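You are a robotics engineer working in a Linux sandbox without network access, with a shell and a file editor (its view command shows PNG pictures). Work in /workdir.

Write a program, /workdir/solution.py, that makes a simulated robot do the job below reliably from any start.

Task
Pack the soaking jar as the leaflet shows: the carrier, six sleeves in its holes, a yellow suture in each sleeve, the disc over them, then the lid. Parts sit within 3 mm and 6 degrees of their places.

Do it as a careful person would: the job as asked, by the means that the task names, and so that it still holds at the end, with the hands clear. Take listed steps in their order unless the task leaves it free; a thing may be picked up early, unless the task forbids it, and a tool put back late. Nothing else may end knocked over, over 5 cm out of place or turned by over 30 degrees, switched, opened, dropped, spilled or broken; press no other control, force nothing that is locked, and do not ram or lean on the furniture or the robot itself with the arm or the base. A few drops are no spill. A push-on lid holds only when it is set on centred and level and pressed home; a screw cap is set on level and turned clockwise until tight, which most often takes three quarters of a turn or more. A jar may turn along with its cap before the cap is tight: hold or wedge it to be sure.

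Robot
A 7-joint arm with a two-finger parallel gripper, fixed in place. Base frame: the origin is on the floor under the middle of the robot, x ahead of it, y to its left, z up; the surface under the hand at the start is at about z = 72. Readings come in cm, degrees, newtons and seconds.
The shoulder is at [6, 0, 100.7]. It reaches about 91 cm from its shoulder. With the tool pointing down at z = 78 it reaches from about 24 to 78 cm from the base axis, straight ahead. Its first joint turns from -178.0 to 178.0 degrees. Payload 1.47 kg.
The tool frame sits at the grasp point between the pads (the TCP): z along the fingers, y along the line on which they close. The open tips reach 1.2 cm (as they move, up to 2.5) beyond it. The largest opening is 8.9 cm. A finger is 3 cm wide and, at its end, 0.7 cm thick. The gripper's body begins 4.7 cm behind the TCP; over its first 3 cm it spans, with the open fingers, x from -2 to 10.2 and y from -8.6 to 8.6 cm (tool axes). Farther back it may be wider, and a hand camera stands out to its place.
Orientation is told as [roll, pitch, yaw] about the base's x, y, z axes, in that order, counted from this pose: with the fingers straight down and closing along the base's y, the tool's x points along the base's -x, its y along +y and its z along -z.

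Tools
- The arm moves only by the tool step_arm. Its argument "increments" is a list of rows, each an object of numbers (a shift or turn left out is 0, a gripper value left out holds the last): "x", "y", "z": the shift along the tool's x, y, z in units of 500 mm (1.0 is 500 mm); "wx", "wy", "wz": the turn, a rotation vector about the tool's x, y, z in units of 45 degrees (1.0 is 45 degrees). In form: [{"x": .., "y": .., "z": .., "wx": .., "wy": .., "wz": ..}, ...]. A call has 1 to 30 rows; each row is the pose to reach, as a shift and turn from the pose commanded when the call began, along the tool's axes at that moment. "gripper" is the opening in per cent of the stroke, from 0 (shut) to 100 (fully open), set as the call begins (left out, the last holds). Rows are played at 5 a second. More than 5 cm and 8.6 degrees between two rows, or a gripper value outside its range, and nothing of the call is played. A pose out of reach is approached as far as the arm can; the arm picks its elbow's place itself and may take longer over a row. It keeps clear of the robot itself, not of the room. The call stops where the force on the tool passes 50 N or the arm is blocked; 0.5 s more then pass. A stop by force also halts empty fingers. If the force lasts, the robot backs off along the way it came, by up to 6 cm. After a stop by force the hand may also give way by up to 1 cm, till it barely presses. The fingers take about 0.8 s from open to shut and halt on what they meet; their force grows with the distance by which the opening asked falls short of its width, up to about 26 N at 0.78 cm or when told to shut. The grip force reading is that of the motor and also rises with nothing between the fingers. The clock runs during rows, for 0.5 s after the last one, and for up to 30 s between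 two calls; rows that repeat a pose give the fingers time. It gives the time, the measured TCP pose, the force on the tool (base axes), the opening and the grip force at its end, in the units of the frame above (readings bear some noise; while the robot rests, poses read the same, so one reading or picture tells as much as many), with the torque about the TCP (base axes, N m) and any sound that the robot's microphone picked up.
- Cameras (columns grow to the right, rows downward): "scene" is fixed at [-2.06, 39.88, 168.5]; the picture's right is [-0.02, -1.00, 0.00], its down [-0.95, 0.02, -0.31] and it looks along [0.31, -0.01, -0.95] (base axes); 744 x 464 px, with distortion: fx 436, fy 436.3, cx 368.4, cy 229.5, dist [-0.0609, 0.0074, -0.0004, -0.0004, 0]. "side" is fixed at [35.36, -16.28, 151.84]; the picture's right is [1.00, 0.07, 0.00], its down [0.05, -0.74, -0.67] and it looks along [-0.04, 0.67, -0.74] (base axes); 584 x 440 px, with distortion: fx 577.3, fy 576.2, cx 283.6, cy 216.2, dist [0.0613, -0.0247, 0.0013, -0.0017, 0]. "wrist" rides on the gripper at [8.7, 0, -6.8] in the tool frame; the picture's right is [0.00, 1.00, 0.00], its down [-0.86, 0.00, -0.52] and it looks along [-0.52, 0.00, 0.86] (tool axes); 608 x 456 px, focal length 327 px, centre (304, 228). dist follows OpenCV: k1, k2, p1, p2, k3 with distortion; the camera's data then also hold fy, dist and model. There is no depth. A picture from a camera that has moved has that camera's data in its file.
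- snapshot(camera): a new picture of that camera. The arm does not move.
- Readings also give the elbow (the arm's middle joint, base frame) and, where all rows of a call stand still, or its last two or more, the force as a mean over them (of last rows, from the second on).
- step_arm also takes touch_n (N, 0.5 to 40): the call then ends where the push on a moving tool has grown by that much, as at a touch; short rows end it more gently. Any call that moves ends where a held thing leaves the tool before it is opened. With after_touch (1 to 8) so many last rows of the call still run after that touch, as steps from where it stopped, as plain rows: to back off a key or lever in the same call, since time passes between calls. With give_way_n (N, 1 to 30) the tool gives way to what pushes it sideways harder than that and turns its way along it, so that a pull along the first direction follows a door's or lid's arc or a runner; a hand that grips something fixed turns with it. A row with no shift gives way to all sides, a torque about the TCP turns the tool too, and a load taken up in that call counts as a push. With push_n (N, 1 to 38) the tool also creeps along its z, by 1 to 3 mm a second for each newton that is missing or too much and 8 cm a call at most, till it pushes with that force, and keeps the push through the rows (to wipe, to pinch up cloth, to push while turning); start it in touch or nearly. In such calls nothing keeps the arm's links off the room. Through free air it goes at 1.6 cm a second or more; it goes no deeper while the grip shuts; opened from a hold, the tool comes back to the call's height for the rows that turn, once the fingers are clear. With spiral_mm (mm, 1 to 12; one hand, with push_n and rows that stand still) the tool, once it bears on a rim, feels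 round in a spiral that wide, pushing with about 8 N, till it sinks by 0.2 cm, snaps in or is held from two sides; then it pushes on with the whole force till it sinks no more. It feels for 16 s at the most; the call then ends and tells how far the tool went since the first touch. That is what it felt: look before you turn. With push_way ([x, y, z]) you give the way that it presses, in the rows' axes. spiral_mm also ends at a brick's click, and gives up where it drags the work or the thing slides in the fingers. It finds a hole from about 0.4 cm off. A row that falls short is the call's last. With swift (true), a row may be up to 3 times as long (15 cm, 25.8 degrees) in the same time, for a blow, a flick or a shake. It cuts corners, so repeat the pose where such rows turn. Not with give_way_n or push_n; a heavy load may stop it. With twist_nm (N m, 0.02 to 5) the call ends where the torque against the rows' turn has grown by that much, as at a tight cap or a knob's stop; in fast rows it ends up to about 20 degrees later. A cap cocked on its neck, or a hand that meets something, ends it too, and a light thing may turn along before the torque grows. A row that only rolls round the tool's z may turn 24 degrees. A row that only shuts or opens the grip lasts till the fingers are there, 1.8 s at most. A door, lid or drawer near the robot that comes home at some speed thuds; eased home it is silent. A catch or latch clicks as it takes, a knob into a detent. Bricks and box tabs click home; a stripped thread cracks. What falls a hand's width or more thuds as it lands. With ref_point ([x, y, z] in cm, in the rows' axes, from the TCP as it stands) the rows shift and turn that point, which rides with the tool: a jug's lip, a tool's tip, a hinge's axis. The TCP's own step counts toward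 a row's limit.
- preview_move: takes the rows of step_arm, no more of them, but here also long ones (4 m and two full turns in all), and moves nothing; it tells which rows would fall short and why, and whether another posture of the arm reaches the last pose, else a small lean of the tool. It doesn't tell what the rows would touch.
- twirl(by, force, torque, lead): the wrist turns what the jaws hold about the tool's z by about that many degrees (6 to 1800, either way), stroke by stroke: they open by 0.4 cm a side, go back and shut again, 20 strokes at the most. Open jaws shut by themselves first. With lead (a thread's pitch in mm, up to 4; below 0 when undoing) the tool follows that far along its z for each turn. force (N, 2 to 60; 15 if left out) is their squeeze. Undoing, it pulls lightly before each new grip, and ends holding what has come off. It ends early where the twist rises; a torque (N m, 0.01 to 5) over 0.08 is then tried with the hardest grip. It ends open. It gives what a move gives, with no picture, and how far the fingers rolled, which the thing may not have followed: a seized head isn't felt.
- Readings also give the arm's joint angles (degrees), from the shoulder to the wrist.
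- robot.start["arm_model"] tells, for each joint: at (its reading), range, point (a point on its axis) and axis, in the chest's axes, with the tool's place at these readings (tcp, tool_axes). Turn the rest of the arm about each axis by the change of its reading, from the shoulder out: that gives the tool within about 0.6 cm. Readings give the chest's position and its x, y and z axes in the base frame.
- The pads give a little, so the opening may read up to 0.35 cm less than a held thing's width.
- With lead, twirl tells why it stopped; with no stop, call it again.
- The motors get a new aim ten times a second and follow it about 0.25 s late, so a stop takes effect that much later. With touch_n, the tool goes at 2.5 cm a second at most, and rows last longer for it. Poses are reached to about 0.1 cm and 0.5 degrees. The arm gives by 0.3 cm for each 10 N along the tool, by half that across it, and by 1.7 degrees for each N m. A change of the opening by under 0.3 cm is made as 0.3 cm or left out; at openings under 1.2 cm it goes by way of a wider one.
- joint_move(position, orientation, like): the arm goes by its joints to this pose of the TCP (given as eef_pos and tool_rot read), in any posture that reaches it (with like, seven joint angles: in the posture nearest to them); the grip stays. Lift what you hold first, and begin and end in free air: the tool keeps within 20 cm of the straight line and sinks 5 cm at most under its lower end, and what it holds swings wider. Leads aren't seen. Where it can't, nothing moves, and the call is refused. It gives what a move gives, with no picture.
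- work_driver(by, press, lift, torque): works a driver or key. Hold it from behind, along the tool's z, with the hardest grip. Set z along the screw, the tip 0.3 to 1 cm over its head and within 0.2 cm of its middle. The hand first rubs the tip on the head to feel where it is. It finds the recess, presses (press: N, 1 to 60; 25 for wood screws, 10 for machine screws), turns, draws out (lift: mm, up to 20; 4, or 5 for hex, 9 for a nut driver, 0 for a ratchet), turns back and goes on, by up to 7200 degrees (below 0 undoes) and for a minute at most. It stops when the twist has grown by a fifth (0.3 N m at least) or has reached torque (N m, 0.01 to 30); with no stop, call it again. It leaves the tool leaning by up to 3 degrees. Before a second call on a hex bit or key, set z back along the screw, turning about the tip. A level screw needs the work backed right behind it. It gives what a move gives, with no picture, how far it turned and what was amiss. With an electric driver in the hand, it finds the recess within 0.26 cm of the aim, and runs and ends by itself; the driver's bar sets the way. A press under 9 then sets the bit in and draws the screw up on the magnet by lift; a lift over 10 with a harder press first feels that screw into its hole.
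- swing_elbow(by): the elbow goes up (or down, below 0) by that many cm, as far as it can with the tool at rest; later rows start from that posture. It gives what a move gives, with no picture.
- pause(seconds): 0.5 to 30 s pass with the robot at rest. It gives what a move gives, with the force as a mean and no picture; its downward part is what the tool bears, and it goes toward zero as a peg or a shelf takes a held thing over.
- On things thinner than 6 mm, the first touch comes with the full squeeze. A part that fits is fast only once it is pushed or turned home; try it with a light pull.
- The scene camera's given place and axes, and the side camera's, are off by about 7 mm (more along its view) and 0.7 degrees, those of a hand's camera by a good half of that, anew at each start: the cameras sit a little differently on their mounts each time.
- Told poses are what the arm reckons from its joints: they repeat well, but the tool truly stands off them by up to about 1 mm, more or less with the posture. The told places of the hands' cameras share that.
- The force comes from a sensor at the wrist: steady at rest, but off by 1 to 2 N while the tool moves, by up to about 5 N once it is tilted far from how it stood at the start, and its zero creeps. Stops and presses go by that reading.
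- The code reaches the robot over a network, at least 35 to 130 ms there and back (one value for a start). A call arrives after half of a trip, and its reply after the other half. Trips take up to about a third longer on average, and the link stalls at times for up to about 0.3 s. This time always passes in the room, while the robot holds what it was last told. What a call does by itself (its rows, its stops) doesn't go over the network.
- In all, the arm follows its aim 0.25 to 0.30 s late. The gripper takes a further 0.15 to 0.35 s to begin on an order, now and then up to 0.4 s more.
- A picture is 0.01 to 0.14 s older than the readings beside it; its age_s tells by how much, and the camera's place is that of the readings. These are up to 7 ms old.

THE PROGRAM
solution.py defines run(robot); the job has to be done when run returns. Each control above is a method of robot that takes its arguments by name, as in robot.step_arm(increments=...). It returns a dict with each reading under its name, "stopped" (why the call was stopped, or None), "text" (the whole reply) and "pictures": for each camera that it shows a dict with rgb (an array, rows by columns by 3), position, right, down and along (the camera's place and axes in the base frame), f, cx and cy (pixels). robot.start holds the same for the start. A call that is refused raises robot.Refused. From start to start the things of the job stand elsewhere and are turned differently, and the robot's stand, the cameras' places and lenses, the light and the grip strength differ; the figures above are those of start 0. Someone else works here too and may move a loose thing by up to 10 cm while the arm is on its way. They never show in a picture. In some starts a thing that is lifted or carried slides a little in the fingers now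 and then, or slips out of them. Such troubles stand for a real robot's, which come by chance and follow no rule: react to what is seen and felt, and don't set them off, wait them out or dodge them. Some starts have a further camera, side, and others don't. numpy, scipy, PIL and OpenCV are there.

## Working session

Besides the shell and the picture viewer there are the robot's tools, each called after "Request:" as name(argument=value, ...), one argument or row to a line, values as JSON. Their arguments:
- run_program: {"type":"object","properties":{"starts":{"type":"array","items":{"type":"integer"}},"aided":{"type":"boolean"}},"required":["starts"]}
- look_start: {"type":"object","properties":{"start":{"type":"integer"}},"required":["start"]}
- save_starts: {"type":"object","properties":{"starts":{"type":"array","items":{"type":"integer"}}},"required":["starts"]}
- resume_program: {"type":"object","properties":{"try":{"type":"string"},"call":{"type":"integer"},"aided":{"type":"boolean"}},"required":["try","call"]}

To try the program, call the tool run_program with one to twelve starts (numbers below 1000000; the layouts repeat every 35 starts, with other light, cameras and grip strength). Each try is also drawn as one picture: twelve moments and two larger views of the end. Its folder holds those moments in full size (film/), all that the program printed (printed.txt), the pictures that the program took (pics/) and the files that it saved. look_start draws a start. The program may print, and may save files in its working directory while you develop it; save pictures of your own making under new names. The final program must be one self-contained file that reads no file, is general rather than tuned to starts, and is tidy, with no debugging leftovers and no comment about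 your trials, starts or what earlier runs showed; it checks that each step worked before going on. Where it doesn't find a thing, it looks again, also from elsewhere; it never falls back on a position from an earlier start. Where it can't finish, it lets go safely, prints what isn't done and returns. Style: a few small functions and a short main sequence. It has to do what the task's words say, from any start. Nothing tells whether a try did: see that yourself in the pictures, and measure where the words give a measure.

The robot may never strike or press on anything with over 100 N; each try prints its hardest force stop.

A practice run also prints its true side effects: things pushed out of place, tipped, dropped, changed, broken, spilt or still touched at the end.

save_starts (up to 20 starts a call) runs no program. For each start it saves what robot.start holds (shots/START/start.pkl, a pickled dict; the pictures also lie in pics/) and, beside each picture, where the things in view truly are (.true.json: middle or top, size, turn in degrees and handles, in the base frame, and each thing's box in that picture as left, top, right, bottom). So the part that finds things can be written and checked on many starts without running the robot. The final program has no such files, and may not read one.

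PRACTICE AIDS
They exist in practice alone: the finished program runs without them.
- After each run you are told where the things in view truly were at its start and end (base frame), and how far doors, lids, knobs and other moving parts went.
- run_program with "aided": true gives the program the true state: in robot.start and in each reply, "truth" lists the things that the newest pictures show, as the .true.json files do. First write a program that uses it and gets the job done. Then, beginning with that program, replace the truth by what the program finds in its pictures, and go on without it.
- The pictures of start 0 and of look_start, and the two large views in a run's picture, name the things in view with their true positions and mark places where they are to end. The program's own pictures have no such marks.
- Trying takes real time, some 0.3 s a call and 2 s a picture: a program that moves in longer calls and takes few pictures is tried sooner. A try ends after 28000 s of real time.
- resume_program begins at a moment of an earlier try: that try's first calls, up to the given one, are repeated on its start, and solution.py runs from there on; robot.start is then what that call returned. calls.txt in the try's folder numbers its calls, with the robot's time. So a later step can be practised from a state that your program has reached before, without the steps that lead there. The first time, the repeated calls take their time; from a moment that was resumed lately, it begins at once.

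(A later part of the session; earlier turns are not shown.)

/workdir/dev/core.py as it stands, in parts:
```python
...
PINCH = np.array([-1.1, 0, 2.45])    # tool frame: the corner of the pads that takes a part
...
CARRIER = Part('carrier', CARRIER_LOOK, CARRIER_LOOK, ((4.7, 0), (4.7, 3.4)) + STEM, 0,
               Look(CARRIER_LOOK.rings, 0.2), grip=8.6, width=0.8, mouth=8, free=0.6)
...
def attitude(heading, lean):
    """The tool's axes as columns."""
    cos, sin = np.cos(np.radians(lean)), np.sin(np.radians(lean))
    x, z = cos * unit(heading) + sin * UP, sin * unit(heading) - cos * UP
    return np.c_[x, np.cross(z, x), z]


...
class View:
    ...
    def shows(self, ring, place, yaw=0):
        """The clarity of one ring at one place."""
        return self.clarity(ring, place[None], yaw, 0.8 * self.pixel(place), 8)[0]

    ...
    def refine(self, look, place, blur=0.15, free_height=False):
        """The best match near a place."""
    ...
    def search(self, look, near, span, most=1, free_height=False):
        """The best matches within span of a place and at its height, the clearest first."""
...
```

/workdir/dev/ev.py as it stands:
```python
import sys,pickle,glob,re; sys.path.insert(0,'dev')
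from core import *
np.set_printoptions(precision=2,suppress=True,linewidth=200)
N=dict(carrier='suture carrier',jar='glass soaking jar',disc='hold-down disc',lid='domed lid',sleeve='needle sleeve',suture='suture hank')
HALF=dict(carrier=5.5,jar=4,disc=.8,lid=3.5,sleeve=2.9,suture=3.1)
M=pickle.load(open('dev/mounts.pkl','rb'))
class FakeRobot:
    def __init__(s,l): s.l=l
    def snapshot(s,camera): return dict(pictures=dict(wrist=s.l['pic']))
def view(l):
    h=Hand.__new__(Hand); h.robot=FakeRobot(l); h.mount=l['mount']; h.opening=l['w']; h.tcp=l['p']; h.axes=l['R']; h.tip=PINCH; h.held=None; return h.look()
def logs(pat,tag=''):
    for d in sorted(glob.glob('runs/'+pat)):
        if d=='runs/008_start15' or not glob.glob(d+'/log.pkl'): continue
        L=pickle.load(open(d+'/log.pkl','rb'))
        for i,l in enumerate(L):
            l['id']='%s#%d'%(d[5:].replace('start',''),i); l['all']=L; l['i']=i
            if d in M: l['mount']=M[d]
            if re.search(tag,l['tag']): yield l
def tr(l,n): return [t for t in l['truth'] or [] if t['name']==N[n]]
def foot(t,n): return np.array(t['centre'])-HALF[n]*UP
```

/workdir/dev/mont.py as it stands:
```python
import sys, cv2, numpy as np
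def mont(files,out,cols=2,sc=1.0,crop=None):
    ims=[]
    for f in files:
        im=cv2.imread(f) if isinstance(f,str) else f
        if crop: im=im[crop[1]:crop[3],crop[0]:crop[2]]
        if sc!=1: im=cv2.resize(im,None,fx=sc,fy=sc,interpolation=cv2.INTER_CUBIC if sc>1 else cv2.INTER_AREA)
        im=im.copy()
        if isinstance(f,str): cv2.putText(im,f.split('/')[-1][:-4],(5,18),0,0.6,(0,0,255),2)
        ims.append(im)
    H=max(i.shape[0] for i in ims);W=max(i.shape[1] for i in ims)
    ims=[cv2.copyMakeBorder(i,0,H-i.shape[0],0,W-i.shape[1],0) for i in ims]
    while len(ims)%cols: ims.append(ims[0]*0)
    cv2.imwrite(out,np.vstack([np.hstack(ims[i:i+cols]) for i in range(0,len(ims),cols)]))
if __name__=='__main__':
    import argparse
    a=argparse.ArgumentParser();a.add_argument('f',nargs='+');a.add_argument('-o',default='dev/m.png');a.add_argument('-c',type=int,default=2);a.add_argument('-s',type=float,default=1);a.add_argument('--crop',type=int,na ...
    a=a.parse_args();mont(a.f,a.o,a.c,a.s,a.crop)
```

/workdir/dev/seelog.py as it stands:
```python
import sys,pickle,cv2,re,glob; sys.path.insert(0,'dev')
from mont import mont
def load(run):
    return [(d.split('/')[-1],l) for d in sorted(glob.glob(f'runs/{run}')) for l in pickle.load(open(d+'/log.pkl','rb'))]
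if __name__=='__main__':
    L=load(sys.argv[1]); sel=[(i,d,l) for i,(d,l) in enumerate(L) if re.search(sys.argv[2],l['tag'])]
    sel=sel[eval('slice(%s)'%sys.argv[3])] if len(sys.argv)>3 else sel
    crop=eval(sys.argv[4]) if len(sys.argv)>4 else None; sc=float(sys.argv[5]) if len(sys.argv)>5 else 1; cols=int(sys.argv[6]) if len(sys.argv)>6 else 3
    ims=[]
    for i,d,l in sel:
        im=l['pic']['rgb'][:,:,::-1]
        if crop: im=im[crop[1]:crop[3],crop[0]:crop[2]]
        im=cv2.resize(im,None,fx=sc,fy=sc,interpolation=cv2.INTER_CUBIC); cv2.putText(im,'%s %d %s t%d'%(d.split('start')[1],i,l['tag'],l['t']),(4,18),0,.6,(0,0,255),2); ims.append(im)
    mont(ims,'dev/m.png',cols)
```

```bash
cd /workdir && cat runs/013_start6/out.txt | cut -c1-140; sed -n '1,42p' runs/013_start6/joints.txt | grep -v snapshot | cut -c1-130; sed -n '120,215p' runs/013_start4/joints.txt | grep -v snapshot | cut -c1-110 | awk 'NR%2==0 || /joint_move/'
```

```text
  10.0 #2 c6 survey carrier [0.97]
  14.8 #2 c8 EVENT straighten 17.00
  37.1 #8 c21 survey carrier [0.97]
  60.7 #14 c34 survey carrier [0.96]
c1 step_arm [36.0, -4.7, 16.7, 124.5, 3.3, 29.2, -2.4] [7.2, 2.7, 130.28] [39.54, 44.41, 102.67] [0.7, 0.2, 0.1]
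c3 step_arm [46.5, -5.1, 28.1, 124.8, 4.0, 28.5, -2.7] [5.59, 3.2, 130.29] [20.46, 53.79, 102.58] [0.9, -0.2, -0.2]
c5 step_arm [57.3, -5.8, 38.9, 124.2, 7.7, 29.8, -5.5] [3.78, 2.71, 130.31] [-0.74, 55.26, 102.74] [0.9, -0.2, -0.2]
c7 step_arm [56.7, 2.1, 40.6, 118.8, -2.5, 39.4, 1.7] [5.9, 6.08, 129.8] [-0.61, 54.81, 98.7] [0.4, 0.0, -0.2]
c8 joint_move [80.1, 1.9, 17.0, 118.3, -1.1, 40.1, 0.7] [5.49, 6.11, 129.79] [-0.61, 54.8, 98.73] [0.4, 0.0, -0.3]
c9 step_arm [71.0, 10.0, 3.9, 120.5, -5.5, 54.1, 140.9] [9.0, 9.81, 128.59] [19.56, 45.03, 87.18] [-0.4, 0.2, 0.5]
c11 step_arm [69.6, 3.1, 7.7, 131.5, -26.5, 44.0, 94.7] [7.7, 6.6, 129.7] [21.02, 43.47, 87.49] [-0.3, 0.3, 0.4]
c13 step_arm [76.5, -9.4, -5.0, 145.7, -0.7, 37.5, 0.2] [6.5, 0.19, 130.51] [18.57, 37.88, 87.37] [-0.1, 0.2, 0.2]
c15 step_arm [75.5, -16.6, -3.5, 139.4, -1.5, 50.9, 1.1] [5.51, -3.3, 130.29] [18.52, 37.91, 94.54] [0.2, 0.1, 0.2]
c16 step_arm [64.0, -4.3, -10.9, 124.0, -1.5, 29.6, 1.0] [8.19, 2.19, 130.3] [39.59, 44.52, 102.62] [0.2, 0.2, 0.2]
c18 step_arm [72.9, -4.7, 2.0, 124.9, -0.1, 28.4, 0.0] [6.71, 2.81, 130.31] [20.44, 53.78, 102.64] [0.7, -0.2, 0.2]
c20 step_arm [89.6, -4.7, 7.1, 124.6, 2.0, 29.0, -1.4] [5.39, 2.81, 130.3] [-0.71, 55.2, 102.68] [0.7, -0.3, -0.2]
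c22 step_arm [72.3, 9.8, 2.6, 120.2, -5.9, 54.7, 141.2] [8.92, 9.79, 128.71] [19.7, 45.0, 87.44] [-0.1, 0.1, 0.3]
c24 step_arm [75.9, 2.7, 1.2, 132.1, -25.9, 43.3, 94.0] [7.5, 6.51, 129.7] [21.03, 43.38, 87.47] [0.0, 0.4, 0.5]
c26 step_arm [77.1, -9.1, -5.4, 145.1, -1.5, 38.2, 1.0] [6.63, 0.41, 130.48] [18.56, 37.95, 87.4] [0.0, -0.1, 0.4]
c28 step_arm [79.6, -16.4, -7.5, 139.0, -2.9, 51.5, 2.2] [6.09, -3.41, 130.31] [18.53, 37.86, 94.52] [0.1, 0.2, 0.1]
c29 step_arm [68.0, -4.4, -15.0, 124.4, -2.0, 28.9, 1.4] [8.3, 2.1, 130.31] [39.69, 44.48, 102.6] [0.6, 0.0, 0.2]
c31 step_arm [76.8, -4.7, -1.7, 124.5, -0.3, 29.2, 0.2] [6.82, 2.7, 130.29] [20.33, 53.75, 102.76] [0.4, -0.2, -0.2]
c33 step_arm [85.4, -4.6, 11.3, 124.4, 2.1, 29.1, -1.3] [5.2, 2.9, 130.3] [-0.68, 55.3, 102.68] [0.7, -0.3, -0.3]
c35 step_arm [68.8, 9.8, 6.1, 120.4, -6.5, 54.1, 141.5] [9.08, 9.7, 128.7] [19.73, 45.08, 87.38] [-0.4, 0.1, 0.4]
c37 step_arm [67.2, 2.9, 10.0, 131.8, -26.1, 43.7, 94.1] [7.69, 6.52, 129.69] [20.99, 43.39, 87.46] [-0.1, 0.2, 0.1]
c39 step_arm [75.0, -9.2, -3.2, 145.3, -1.0, 37.9, 1.0] [6.41, 0.4, 130.49] [18.52, 37.98, 87.38] [0.0, 0.3, 0.1]
c41 step_arm [73.9, -17.7, -2.0, 136.8, -0.9, 54.9, 1.0] [5.11, -3.79, 130.2] [18.5, 37.89, 96.54] [0.1, 0.0, 0.2]
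c152 step_arm [71.0, 17.7, -8.5, 109.4, 7.5, 33.3, -10.5] [11.2, 12.89, 127.02] [33.45, 54.95, 92.02] [-0.2, 0
c155 step_arm [47.3, 29.5, 21.1, 122.4, 25.2, -14.4, -33.2] [17.29, 14.99, 123.8] [34.68, 56.83, 84.45] [0.0, 
c157 step_arm [48.0, 29.3, 20.3, 122.1, 25.6, -13.3, -33.1] [17.09, 15.09, 123.8] [34.59, 56.83, 84.36] [-0.3,
c159 step_arm [45.7, 32.6, 22.6, 122.1, 23.6, -16.7, -33.4] [18.4, 15.61, 122.8] [34.66, 56.81, 82.57] [-0.1, 
c161 step_arm [76.4, 22.4, -14.0, 111.5, 15.2, 27.4, -16.8] [11.01, 15.09, 125.89] [33.48, 54.97, 87.43] [-0.2
c165 step_arm [78.2, -12.1, -23.9, 151.8, -28.7, 22.8, 41.8] [7.79, -1.89, 130.41] [30.2, 34.05, 87.54] [-0.4,
c167 step_arm [77.0, 7.7, -25.1, 143.4, -22.7, 10.4, 41.7] [10.08, 7.91, 129.09] [35.11, 37.53, 82.23] [-0.2, 
c169 step_arm [79.1, 11.6, -26.8, 143.7, -17.8, 6.7, 38.5] [10.29, 9.8, 128.5] [35.03, 37.56, 80.19] [0.1, 0.2
c171 step_arm [79.7, -7.8, -25.6, 138.8, -21.4, 30.3, 38.1] [8.41, 0.3, 130.38] [34.99, 37.54, 92.4] [-0.2, 0.
c174 step_arm [76.4, 34.4, -15.4, 84.9, 12.9, 41.2, -7.5] [12.19, 19.82, 121.99] [36.26, 63.43, 92.42] [-0.1, 
c176 step_arm [76.9, 38.3, -15.7, 87.0, 15.6, 35.8, -9.4] [12.41, 21.21, 120.49] [36.28, 63.42, 87.35] [-0.1, 
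c178 step_arm [76.4, 41.0, -14.7, 88.4, 15.9, 31.5, -9.8] [12.7, 22.1, 119.49] [36.33, 63.41, 84.05] [-0.1, 0.
c180 step_arm [76.1, 37.9, -14.8, 87.5, 15.2, 35.3, -9.4] [12.6, 21.0, 120.68] [36.39, 63.36, 87.5] [-0.3, 0.4
c183 step_arm [91.9, -9.5, -40.4, 144.8, -39.0, 35.6, 80.5] [9.41, -0.79, 130.3] [35.01, 30.85, 87.55] [0.2, 0
c186 step_arm [113.7, -9.1, -74.9, 144.5, -17.5, 17.8, 6.8] [12.0, -1.0, 129.81] [41.14, 30.95, 87.48] [-0.6, 
c188 step_arm [170.9, -14.9, -137.0, 143.7, -43.8, 6.8, 27.6] [17.71, 1.8, 128.01] [41.06, 30.96, 80.15] [0.3,
c190 step_arm [99.5, -26.4, -53.8, 133.8, -29.9, 44.3, 16.8] [11.9, -9.4, 128.3] [41.02, 31.05, 99.54] [-0.1, 
c192 joint_move [95.9, -0.5, -54.1, 112.6, -1.1, 47.8, 1.1] [9.9, 3.19, 130.0] [47.35, 36.68, 103.57] [-0.3, 0
c195 step_arm [87.4, 36.2, -32.3, 86.4, 23.9, 42.8, -8.4] [9.68, 20.8, 121.71] [38.45, 61.45, 92.43] [-0.2, 0.
c197 step_arm [87.4, 39.8, -31.1, 89.7, 28.1, 36.1, -10.7] [9.71, 22.09, 120.3] [38.42, 61.38, 87.35] [-0.2, 0
c199 step_arm [86.4, 42.4, -29.1, 90.7, 28.9, 32.5, -11.9] [9.99, 22.91, 119.2] [38.41, 61.28, 84.03] [-0.2, 0
c201 step_arm [86.5, 39.3, -30.1, 89.9, 27.2, 36.0, -10.9] [10.0, 21.91, 120.48] [38.5, 61.28, 87.47] [-0.1, 0
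c204 step_arm [90.8, -19.5, -50.3, 153.9, -35.5, 22.2, 25.5] [10.1, -6.63, 129.39] [34.84, 28.98, 87.49] [0.1,
c207 step_arm [111.5, -6.2, -68.0, 144.5, -10.9, 17.4, 2.3] [11.01, 0.72, 130.01] [39.07, 33.27, 87.47] [-0.2,
c209 step_arm [93.5, 14.5, -41.6, 142.1, 55.0, 9.9, -48.6] [8.81, 11.29, 128.09] [38.96, 33.29, 80.2] [-0.2, 0
c211 step_arm [92.5, 14.6, -40.5, 142.1, 56.3, 9.3, -50.5] [8.9, 11.41, 127.99] [39.07, 33.17, 80.09] [-0.3, 0
c213 step_arm [98.1, -24.0, -50.0, 134.2, -25.5, 42.5, 12.6] [11.21, -8.2, 128.78] [39.16, 33.13, 99.58] [-0.1
c215 joint_move [107.8, -0.7, -62.5, 112.9, -1.0, 47.4, 0.8] [9.81, 3.4, 130.01] [45.01, 39.12, 103.44] [-0.1,
c218 step_arm [88.5, 37.4, -35.0, 83.5, 42.8, 54.4, -61.5] [9.59, 21.1, 121.38] [33.45, 62.54, 92.28] [-0.1, 0
c220 step_arm [86.1, 42.5, -29.4, 88.0, 47.6, 44.3, -67.2] [10.21, 22.9, 119.21] [33.42, 62.52, 84.03] [-0.3, 
c222 step_arm [87.4, 40.3, -32.3, 86.6, 46.3, 48.5, -65.3] [9.81, 22.18, 120.19] [33.48, 62.55, 87.45] [-0.3, 
c225 step_arm [87.7, 26.1, -37.7, 95.6, 37.8, 54.8, -67.0] [9.9, 16.5, 125.19] [36.82, 54.65, 94.76] [0.0, 0.7
c227 joint_move [71.2, 1.8, -10.8, 118.6, 0.9, 39.6, -0.6] [8.9, 5.51, 129.8] [33.17, 48.12, 98.62] [-0.3, 0.2
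c230 step_arm [70.4, -7.7, -16.4, 147.9, 19.5, 23.4, -47.3] [7.7, 0.5, 130.42] [30.3, 36.11, 87.55] [-0.1, 0.6
c232 step_arm [70.1, 9.6, -9.9, 138.3, 38.2, 16.3, -59.1] [10.31, 9.1, 128.72] [30.86, 42.06, 82.22] [-0.4, 0.
c234 step_arm [71.7, 13.1, -10.5, 137.4, 45.9, 14.4, -65.7] [10.6, 10.79, 128.11] [30.86, 42.08, 80.18] [-0.1,
c236 step_arm [88.7, 36.3, -19.5, 78.6, -9.2, 62.1, 80.7] [8.2, 21.3, 121.39] [29.79, 60.87, 92.36] [0.1, -0.3
c239 step_arm [81.2, 40.0, -19.6, 81.6, -9.0, 53.2, 75.1] [11.2, 22.09, 120.0] [37.93, 58.48, 87.42] [0.2, 0.0
c241 step_arm [81.0, 42.7, -19.3, 82.8, -8.9, 49.7, 76.7] [11.41, 22.99, 118.91] [37.89, 58.51, 84.1] [0.0, 0.
c243 step_arm [88.8, 39.2, -19.6, 82.2, -8.6, 56.0, 82.2] [8.2, 22.31, 120.28] [29.79, 60.85, 87.42] [-0.3, -0
c247 step_arm [78.5, -15.2, -32.6, 154.6, -21.8, 19.5, 15.7] [8.11, -3.92, 130.09] [33.08, 30.93, 87.57] [-0.1
c249 step_arm [82.6, 7.4, -30.7, 145.6, 19.2, 7.4, -14.8] [9.7, 7.79, 129.2] [36.94, 35.48, 82.25] [-0.3, 0.1,
c251 step_arm [75.8, 11.1, -22.0, 144.9, 29.3, 4.3, -22.9] [10.49, 9.61, 128.5] [36.94, 35.46, 80.17] [-0.1, 0
c253 step_arm [89.7, -11.3, -41.1, 141.3, -16.1, 27.0, 11.8] [9.39, -1.89, 130.19] [36.91, 35.45, 92.43] [-0.1
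c256 step_arm [72.4, 46.8, -25.4, 60.3, 38.5, 85.1, -114.1] [15.61, 22.81, 117.29] [32.75, 59.57, 92.32] [0.2,
c258 step_arm [73.1, 47.8, -24.1, 66.4, 38.9, 77.8, -116.9] [15.28, 23.22, 116.79] [32.79, 59.63, 87.45] [-0.4
c260 step_arm [74.1, 50.1, -24.9, 68.5, 41.1, 74.7, -118.7] [15.1, 23.9, 115.9] [32.76, 59.58, 84.02] [-0.2, 0
c262 step_arm [73.6, 47.9, -24.8, 66.5, 39.5, 78.0, -116.7] [15.2, 23.3, 116.79] [32.77, 59.61, 87.42] [-0.1, 
```

```bash
cd /workdir && python3 dev/seelog.py '013_start6' '' 0,18 '(0,0,608,456)' 0.52 6
```

```text
(no output)
```

View /workdir/dev/m.png

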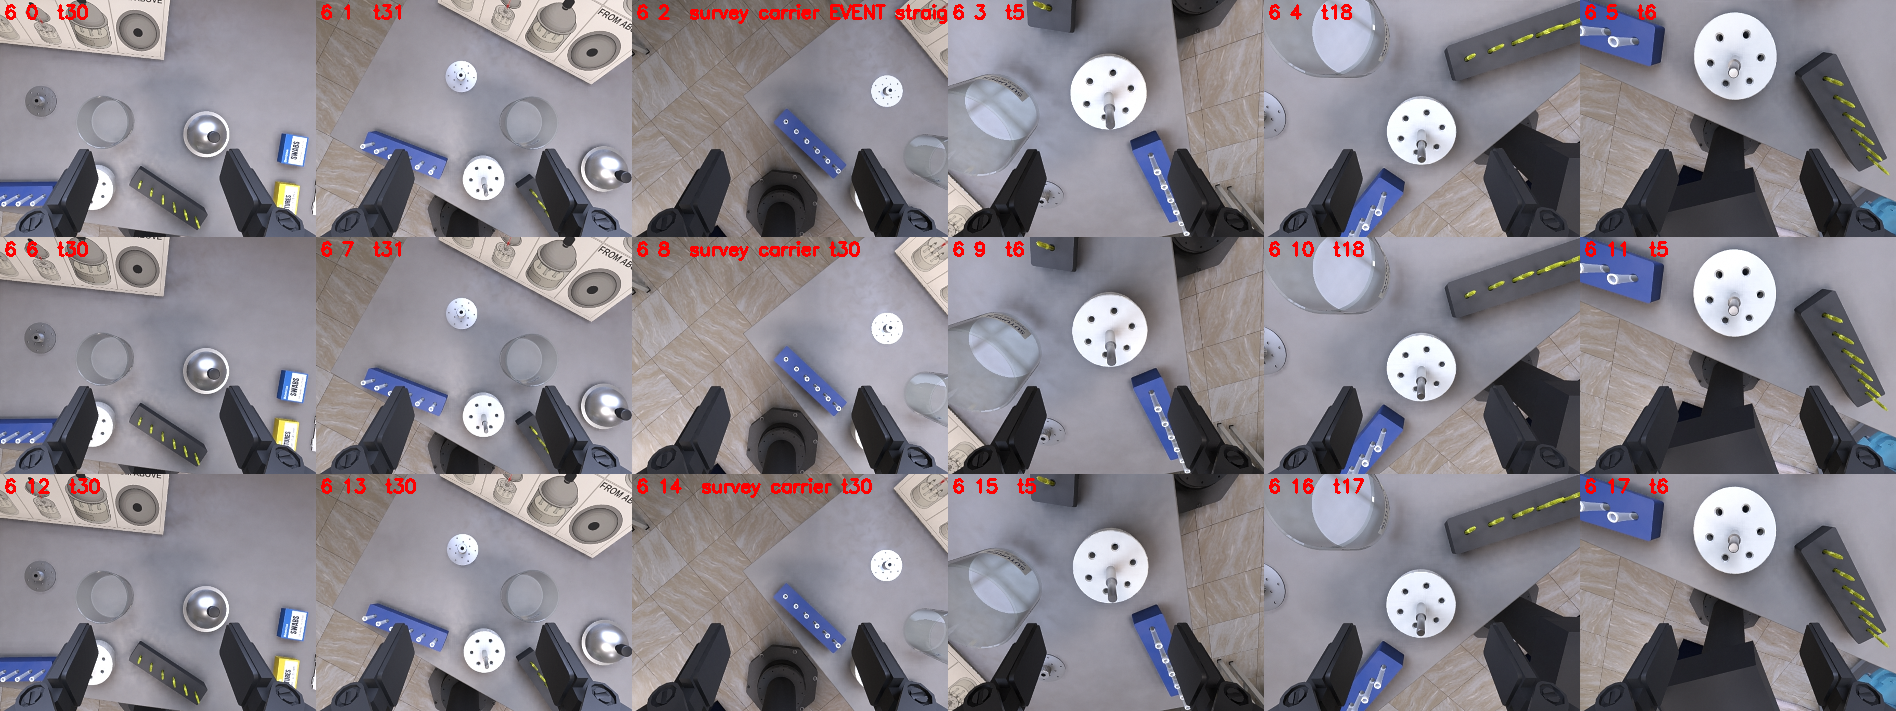

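```bash
cd /workdir && cat > dev/t8.py <<'E'
import sys; sys.path.insert(0,'dev')
from ev import *
import warnings; warnings.simplefilter('ignore')
L=list(logs('013_start6'))
for i in (3,4,5):
    l=L[i]; v=view(l); f=foot(tr(l,'carrier')[0],'carrier')
    for s in v.search(CARRIER.near,f,12,3): print(i,s,[v.shows(r,s.place,s.yaw) for r in CARRIER.near.rings])
    print(v.refine(CARRIER.near,f),f)
print()
for l in logs('013*','blocked|gone'):
    A=attitude(l['h'],0); pinch=l['p']+l['R']@PINCH
    print(l['id'],'view heading %.0f'%l['h'])
    for a in l['notes']:
        if a[0] in('held','jar','above','down') or 'EVENT' in a[0]: print('    ',*[np.round(x,2) if isinstance(x,(float,np.floating)) else x for x in a])
        if a[0]=='held':
            t=min(tr(l,a[1]),key=lambda t:np.linalg.norm(np.array(t['centre'])-pinch))
            print('      true centre in hand',(np.array(t['centre'])-pinch)@A,'tilt',t['tilt'],'lean',round(l['t']),'| jar',tr(l,'jar')[0]['centre'],'carrier',tr(l,'carrier')[0]['centre'],tr(l,'carrier')[0]['yaw']%60)
E
python3 dev/t8.py | sed 's/np.float[0-9]*(\([-0-9.]\{1,5\}\)[0-9e-]*)/\1/g; s/array//g' | cut -c1-170 | grep -v "down\|above" | head -90
```

```text
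3 Sighting(clarity=0.451, place=([20.18, 43.38, 72.  ]), yaw=46.73) [0.428, 0.522]
3 Sighting(clarity=0.060, place=([30.72, 50.43, 72.  ]), yaw=18.92) [0.236, 0.002]
3 Sighting(clarity=0.029, place=([16.34, 52.24, 72.  ]), yaw=26.48) [0.095, 0.007]
Sighting(clarity=0.454, place=([20.18, 43.37, 72.  ]), yaw=46.65) [20.  43.6 72. ]
4 Sighting(clarity=0.709, place=([20.34, 43.47, 72.  ]), yaw=47.26) [0.714, 0.707]
4 Sighting(clarity=0.059, place=([ 9.79, 39.26, 72.  ]), yaw=15.75) [0.181, 0.018]
4 Sighting(clarity=0.056, place=([22.51, 32.77, 72.  ]), yaw=5.256) [0.141, 0.028]
Sighting(clarity=0.702, place=([20.35, 43.47, 72.  ]), yaw=47.31) [20.  43.6 72. ]
5 Sighting(clarity=0.275, place=([20.02, 43.58, 72.  ]), yaw=47.25) [0.146, 0.663]
5 Sighting(clarity=0.079, place=([22.49, 33.34, 72.  ]), yaw=51.62) [0.153, 0.054]
5 Sighting(clarity=0.020, place=([10.91, 39.12, 72.  ]), yaw=51.15) [0.142, -0.02]
Sighting(clarity=0.275, place=([20.02, 43.58, 72.  ]), yaw=47.38) [20.  43.6 72. ]

013_10#31 view heading 82
     held sleeve 0 0.88
      true centre in hand [-0.61 -0.04  1.76] tilt 22 lean 20 | jar [20.2, 66.6, 76.0] carrier [20.2, 66.6, 78.1] 31.0
     jar (0.984, ([20.24, 66.51, 72.6 ]), 31.09) [-0.    0.01  0.  ] [0.98 0.9  0.42 0.74 0.37]
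     EVENT blocked sleeve [0.04 0.13 0.59]
     EVENT blocked sleeve [-0.01  0.23  0.76]
     EVENT blocked sleeve [-0.05 -0.13  0.57]
013_2#13 view heading 54
     held carrier (0.488, ([39.21, 44.53, 81.53]), 1.871) [ 0.14  0.1  -0.06] 0.8
      true centre in hand [0.07 0.01 3.11] tilt 0 lean 21 | jar [45.2, 52.7, 76.0] carrier [39.1, 44.5, 87.0] 2.0
     jar (0.679, ([45.18, 52.79, 72.  ]), -0.43) [-0.06 -0.07  0.  ] [0.75 0.68 0.63 0.86]
     EVENT blocked carrier [0.08 0.07 7.28]
     EVENT blocked carrier [0.1  0.23 7.31]
013_2#28 view heading -32
     held sleeve 0.04 0.87
      true centre in hand [-0.01 -0.01  1.96] tilt 2 lean 20 | jar [45.2, 52.7, 76.0] carrier [45.1, 52.6, 78.1] 4.0
     jar (0.969, ([45.18, 52.55, 72.6 ]), 3.959) [ 0.08 -0.01  0.  ] [0.97 0.77 0.37 0.3  0.28]
     EVENT blocked sleeve [-0.01 -0.    0.58]
     EVENT blocked sleeve [ 0.13 -0.09  0.75]
013_2#40 view heading 91
     held suture -0.15 0.44
      true centre in hand [-0.14 -0.01  1.78] tilt 3 lean 20 | jar [45.2, 52.7, 76.0] carrier [45.1, 52.6, 78.1] 5.0
     jar (0.956, ([45.18, 52.6 , 72.6 ]), 5.692) [-0.02  0.01  0.  ] [ 0.96  0.87 -0.11  0.43  0.6 ]
     EVENT blocked suture [0.04 0.04 2.43]
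013_2#46 view heading 138
     held suture -0.12 0.44
      true centre in hand [-0.18 -0.02  1.84] tilt 3 lean 20 | jar [45.2, 52.7, 76.0] carrier [45.1, 52.6, 78.1] 5.0
     jar (0.977, ([45.14, 52.56, 72.6 ]), 5.530) [-0.05 -0.03  0.  ] [ 0.98  0.75 -0.12  0.5   0.59]
     EVENT blocked suture [-0.01  0.02  2.43]
013_2#57 view heading 54
     held lid (0.351, ([39.2 , 44.25, 84.51]), 0.903) [0.08 0.1  0.27] 2.36
      true centre in hand [-0.08  0.06  2.1 ] tilt 0 lean 21 | jar [45.2, 52.7, 76.0] carrier [45.3, 52.8, 78.1] 5.0
     jar (0.126, ([45.08, 52.13, 80.  ]), 3.424) [-0.31 -0.63  0.  ] [0.34 0.08 0.11 0.37]
     EVENT jar gone
013_4#59 view heading 64
     held disc (0.108, ([31.36, 51.72, 84.9 ]), 12.53) [ 0.04  0.05 -0.12] 2.15
      true centre in hand [ 0.   -0.04 -0.15] tilt 0 lean 21 | jar [35.6, 60.7, 76.0] carrier [35.6, 60.6, 78.1] 17.0
     jar (0.982, ([35.6 , 60.43, 72.6 ]), 17.17) [-0.01  0.    0.  ] [0.98 0.61 0.23 0.88 0.68]
     EVENT blocked disc [ 0.06 -0.02  3.45]
     EVENT blocked disc [0.12 0.24 3.61]
```

```bash
cd /workdir && for r in 013_start2 013_start4 013_start10; do grep "EVENT blocked" runs/$r/out.txt | while read t n c rest; do echo "$r $c $rest :: $(grep "^$c " runs/$r/joints.txt | sed 's/.*\] \[/F [/')  $(grep " $c down" runs/$r/out.txt | cut -c1-20)"; done; done; grep -h "#31 " runs/013_start10/out.txt | cut -c1-120 | tail -12;  grep -h "#28 " runs/013_start2/out.txt | cut -c1-120 | tail -9; echo; grep -h "down" runs/013*/out.txt | awk '{print $5}' | sort | uniq -c; grep -h "down s" runs/013_start[257]/out.txt | cut -c20-80 | head -40 | column -c 200
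```

```text
013_start2 c43 EVENT blocked carrier [0.08 0.07 7.28] :: F [0.3, -0.4, -2.2]    94.3 #13 c43 down 
013_start2 c47 EVENT blocked carrier [0.1  0.23 7.31] :: F [0.0, -0.1, -1.8]    99.4 #13 c47 down 
013_start2 c148 EVENT blocked sleeve [-0.01 -0.    0.58] :: F [-0.3, 0.0, 0.1]   283.9 #28 c148 down
013_start2 c152 EVENT blocked sleeve [ 0.13 -0.09  0.75] :: F [-0.4, 0.1, 0.0]   289.3 #28 c152 down
013_start2 c236 EVENT blocked suture [0.04 0.04 2.43] :: F [0.3, 0.2, 0.7]   436.6 #40 c236 down
013_start2 c279 EVENT blocked suture [-0.01  0.02  2.43] :: F [0.3, -0.1, 0.4]   512.4 #46 c279 down
013_start4 c328 EVENT blocked disc [ 0.06 -0.02  3.45] :: F [-0.5, 0.5, -1.9]   595.9 #59 c328 down
013_start4 c333 EVENT blocked disc [0.12 0.24 3.61] :: F [-0.5, 0.1, -0.2]   602.3 #59 c333 down
013_start10 c152 EVENT blocked sleeve [0.04 0.13 0.59] :: F [-0.4, 0.7, 0.7]   300.6 #31 c152 down
013_start10 c156 EVENT blocked sleeve [-0.01  0.23  0.76] :: F [-0.7, 0.3, 1.2]   306.4 #31 c156 down
013_start10 c159 EVENT blocked sleeve [-0.05 -0.13  0.57] :: F [-0.3, 0.7, 1.1]   311.0 #31 c159 down
 292.4 #31 c149 holes [0.92 0.85 0.84 0.77 0.13 0.71] [0. 0. 0. 0. 0. 0.]
 298.7 #31 c151 above sleeve None [ 0.04 -0.01  1.78] [20.29 63.61 75.1 ]
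 300.6 #31 c152 down sleeve True [0.04 0.13 0.59] 0.88
 300.6 #31 c152 EVENT blocked sleeve [0.04 0.13 0.59]
 304.5 #31 c155 above sleeve None [0.03 0.18 1.83] [20.29 63.61 75.1 ]
 306.4 #31 c156 down sleeve True [-0.01  0.23  0.76] 0.88
 306.4 #31 c156 EVENT blocked sleeve [-0.01  0.23  0.76]
 308.9 #31 c158 above sleeve None [-0.04 -0.22  1.8 ] [20.29 63.61 75.1 ]
 311.0 #31 c159 down sleeve True [-0.05 -0.13  0.57] 0.88
 311.0 #31 c159 EVENT blocked sleeve [-0.05 -0.13  0.57]
 314.8 #31 c162 above sleeve None [-0.24  0.01  1.81] [20.29 63.61 75.1 ]
 317.2 #31 c163 down sleeve False [-0.15 -0.01 -0.  ] 0.88
 273.7 #28 c143 holes [0.8  0.79 0.83 1.06 0.13 0.15] [0. 0. 0. 0. 0. 0.]
 282.1 #28 c147 above sleeve None [ 0.04 -0.05  1.71] [46.8  50.15 75.1 ]
 283.9 #28 c148 down sleeve True [-0.01 -0.    0.58] 0.87
 283.9 #28 c148 EVENT blocked sleeve [-0.01 -0.    0.58]
 287.5 #28 c151 above sleeve None [ 0.16 -0.16  1.83] [46.8  50.15 75.1 ]
 289.3 #28 c152 down sleeve True [ 0.13 -0.09  0.75] 0.87
 289.3 #28 c152 EVENT blocked sleeve [ 0.13 -0.09  0.75]
 294.0 #28 c156 above sleeve None [-0.16  0.08  1.82] [46.8  50.15 75.1 ]
 296.4 #28 c157 down sleeve False [-0.1   0.17 -0.01] 0.87

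      7 carrier
      7 disc
      5 lid
     35 sleeve
     32 suturebash: column: command not found
```

```bash
cd /workdir && grep -h "held disc\|held lid\|held carrier\|done disc\|done lid\|done carrier\| rim \| centre <\|down lid\|down disc\|down carrier" runs/013*/out.txt | cut -c8-175; grep -h -A1 "held lid" runs/013*/out.txt | grep " jar " | cut -c8-150; python3 dev/seelog.py '013_start[2457]' 'held lid|done disc|done lid|held disc' 0,18 '(134,0,474,330)' 0.93 6
```

```text
#13 c40 held carrier <0.48 [18.19 56.29 81.56] 31.2> [ 0.03  0.02 -0.06] 0.77
#13 c44 down carrier True [-0.1   0.1   0.01] 0.77
#14 c48 done carrier <0.98 [20.18 66.59 72.6 ] 31.2> [-0.03  0.08  0.  ] [ 0.98  0.98  0.92 -0.17 -0.12] <0.62 [20.19 66.5  72.  ] 0.7>
#51 c286 centre <0.51 [20.16 66.52 72.  ] 0.9> [-0.02 -0.07  0.6 ]
#53 c296 held disc <0.34 [17.76 55.2  84.89] 39.7> [ 0.07  0.04 -0.01] 2.17
#53 c299 down disc True [ 0.01  0.02 -0.  ] 2.17
#54 c303 done disc <0.78 [20.19 66.51 80.  ] 40.3> [0.05 0.07 0.  ] [0.89 0.74 0.82 0.83] <0.57 [20.18 66.49 72.  ] 1.2>
#56 c314 held lid <0.46 [18.08 56.48 84.75] 0.9> [0.08 0.07 0.06] 2.42
#56 c314 rim <0.46 [20.25 66.54 72.  ] 3.6> [-0.01 -0.    0.  ]
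#56 c317 down lid True [-0.07  0.13  0.  ] 2.42
#57 c321 done lid <0.86 [20.26 66.69 79.2 ] -0.6> [-0.    0.15  0.  ] [0.94 0.85 0.84] <0.50 [20.66 66.73 72.  ] 0.3>
#13 c40 held carrier <0.49 [39.21 44.53 81.53] 1.9> [ 0.14  0.1  -0.06] 0.80
#13 c43 down carrier True [0.08 0.07 7.28] 0.80
#13 c47 down carrier True [0.1  0.23 7.31] 0.80
#13 c51 down carrier True [-0.13 -0.22 -0.04] 0.80
#14 c55 done carrier <0.94 [45.02 52.59 72.6 ] 3.1> [-0.16 -0.19  0.  ] [ 0.94  0.57  0.86 -0.11 -0.14] <0.49 [45.25 52.76 72.  ] 1.8>
#51 c307 centre <0.44 [45.26 52.75 72.  ] -0.3> [-0.09 -0.15  0.6 ]
#52 c318 centre <0.46 [45.31 52.74 72.  ] -0.3> [ 0.1  -0.01  0.6 ]
#54 c329 held disc <0.29 [39.81 44.99 84.85] 45.7> [ 0.01  0.12 -0.  ] 2.17
#54 c334 down disc True [-0.03  0.01 -0.02] 2.17
#55 c338 done disc <0.76 [45.39 52.75 80.  ] 45.1> [0.1 0.  0. ] [0.84 0.73 0.82 0.6 ] <0.51 [45.32 52.77 72.  ] 0.1>
#57 c349 held lid <0.35 [39.2  44.25 84.51] 0.9> [0.08 0.1  0.27] 2.36
#58 c352 held lid <0.38 [47.54 37.65 99.9 ] 1.4> [0.05 0.07 0.05] 2.36
#59 c354 held lid <0.43 [30.32 50.44 99.82] 2.3> [0.03 0.13 0.2 ] 2.36
#60 c356 held lid <0.44 [ 9.78 55.9  99.78] 2.4> [0.04 0.14 0.19] 2.36
#61 c358 held lid <0.34 [39.16 44.55 84.51] 1.2> [0.05 0.08 0.22] 2.36
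#61 c358 rim <0.36 [45.27 52.81 72.  ] 0.2> [-0.04  0.03  0.  ]
#61 c361 down lid True [ 0.05  0.06 -0.01] 2.36
#62 c365 done lid <0.72 [45.39 52.85 79.2 ] 3.0> [0.09 0.07 0.  ] [0.95 0.82 0.64] <0.55 [45.37 53.19 72.  ] -1.5>
#13 c37 held carrier <0.42 [31.04 51.29 81.47] 16.1> [0.07 0.1  0.01] 0.76
#13 c41 down carrier True [0.05 0.08 0.01] 0.76
#14 c45 done carrier <0.98 [35.72 60.48 72.6 ] 16.7> [ 0.13 -0.01  0.  ] [ 0.98  0.94  0.93 -0.13 -0.13] <0.60 [35.66 60.54 72.  ] 0.4>
#51 c287 centre <0.60 [35.65 60.56 72.  ] 0.3> [-0.05 -0.11  0.6 ]
#53 c298 done disc <0.21 [35.7  60.17 80.  ] 18.8> [ 0.1  -0.28  0.  ] [0.65 0.12 0.12 0.07] <0.58 [35.65 60.56 72.  ] 1.1>
#54 c303 centre <0.55 [35.64 60.53 72.  ] 0.8> [-0.03 -0.1   0.6 ]
#59 c324 held disc <0.11 [31.36 51.72 84.9 ] 12.5> [ 0.04  0.05 -0.12] 2.15
#59 c328 down disc True [ 0.06 -0.02  3.45] 2.15
#59 c333 down disc True [0.12 0.24 3.61] 2.15
#59 c336 down disc True [-0.07 -0.14  0.01] 2.15
#60 c340 done disc <0.74 [35.58 60.25 80.  ] 54.8> [-0.02 -0.17  0.  ] [0.9  0.69 0.75 0.87] <0.65 [35.65 60.51 72.  ] 0.1>
#62 c352 held lid <0.43 [31.1  50.82 84.54] 1.1> [0.06 0.12 0.19] 2.41
#62 c352 rim <0.41 [35.62 60.53 72.  ] 0.5> [0.09 0.27 0.  ]
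#62 c355 down lid True [ 0.05  0.1  -0.01] 2.41
#63 c359 done lid <0.69 [35.68 60.56 79.2 ] -1.0> [0.15 0.3  0.  ] [0.96 0.68 0.63] <0.42 [35.15 60.59 72.  ] 0.3>
#13 c38 held carrier <0.49 [28.26 48.36 81.62] 22.2> [ 0.11 -0.05 -0.13] 0.75
#13 c42 down carrier True [ 0.03 -0.04 -0.01] 0.75
#14 c46 done carrier <0.99 [32.49 57.83 72.6 ] 22.5> [0.   0.02 0.  ] [ 0.99  0.97  0.97 -0.15 -0.12] <0.75 [32.56 57.83 72.  ] 0.3>
#51 c265 centre <0.64 [32.54 57.83 72.  ] 0.0> [-0.05 -0.    0.6 ]
#53 c276 held disc <0.21 [28.57 49.24 84.7 ] 36.3> [ 0.09 -0.08  0.08] 2.20
#53 c280 down disc True [-0.08  0.02  0.02] 2.20
#54 c284 done disc <0.68 [32.46 57.91 80.  ] 35.4> [-0.08  0.06  0.  ] [0.86 0.72 0.62 0.74] <0.75 [32.45 57.77 72.  ] -0.4>
#56 c297 held lid <0.33 [28.01 48.42 84.54] 1.4> [ 0.14 -0.07  0.21] 2.35
#56 c297 rim <0.48 [32.49 57.83 72.  ] 0.7> [-0.02 -0.11  0.  ]
#56 c300 down lid True [0.01 0.07 0.  ] 2.35
#57 c304 done lid <0.78 [32.44 57.93 79.2 ] 2.9> [-0.07 -0.01  0.  ] [0.96 0.72 0.83] <0.49 [32.2  57.65 72.  ] 0.6>
#13 c38 held carrier <0.49 [38.12 52.05 81.51] 7.1> [ 0.03 -0.08 -0.01] 0.80
#13 c44 down carrier True [-0.01  0.06 -0.01] 0.80
#14 c48 done carrier <0.95 [43.52 60.78 72.6 ] 8.2> [-0.09  0.02  0.  ] [ 0.95  0.8   0.95 -0.12 -0.14] <0.62 [43.62 60.74 72.  ] 0.0>
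#51 c283 centre <0.71 [43.61 60.81 72.  ] -0.5> [-0.21  0.08  0.6 ]
#52 c300 centre <0.71 [43.51 60.8  72.  ] -0.3> [-0.05  0.01  0.6 ]
#54 c310 held disc <0.18 [38.34 52.65 84.81] 55.9> [-0.02 -0.09 -0.02] 2.20
#54 c314 down disc True [ 0.05 -0.04 -0.04] 2.20
#55 c318 done disc <0.78 [43.37 60.78 80.  ] 55.7> [-0.07 -0.04  0.  ] [0.81 0.74 0.92 0.7 ] <0.74 [43.51 60.81 72.  ] -0.0>
#57 c328 held lid <0.37 [37.73 51.91 84.61] 1.4> [ 0.07 -0.09  0.21] 2.36
#57 c328 rim <0.55 [43.56 60.85 72.  ] -0.2> [0.15 0.06 0.  ]
#57 c331 down lid True [0.06 0.08 0.25] 2.32
#58 c335 done lid <0.80 [43.45 60.93 79.2 ] 0.3> [0.03 0.14 0.  ] [0.95 0.87 0.74] <0.62 [43.33 61.17 72.  ] -0.8>
#56 c314 jar <0.69 [20.26 66.54 80.  ] 40.4> [0.07 0.03 0.  ] [0.63 0.76 0.89 0.73]
#57 c349 jar <0.13 [45.08 52.13 80.  ] 3.4> [-0.31 -0.63  0.  ] [0.34 0.08 0.11 0.37]
#60 c356 survey jar [0.51]
#61 c358 jar <0.60 [45.31 52.78 80.  ] 45.7> [-0.06 -0.1   0.  ] [0.61 0.54 0.87 0.47]
#62 c352 jar <0.69 [35.53 60.26 80.  ] 55.1> [-0.05  0.01  0.  ] [0.72 0.65 0.83 0.44]
#56 c297 jar <0.79 [32.51 57.94 80.  ] 35.3> [0.05 0.03 0.  ] [0.75 0.89 0.81 0.78]
#57 c328 jar <0.68 [43.41 60.79 80.  ] 56.1> [0.04 0.01 0.  ] [0.6  0.77 0.9  0.37]
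```

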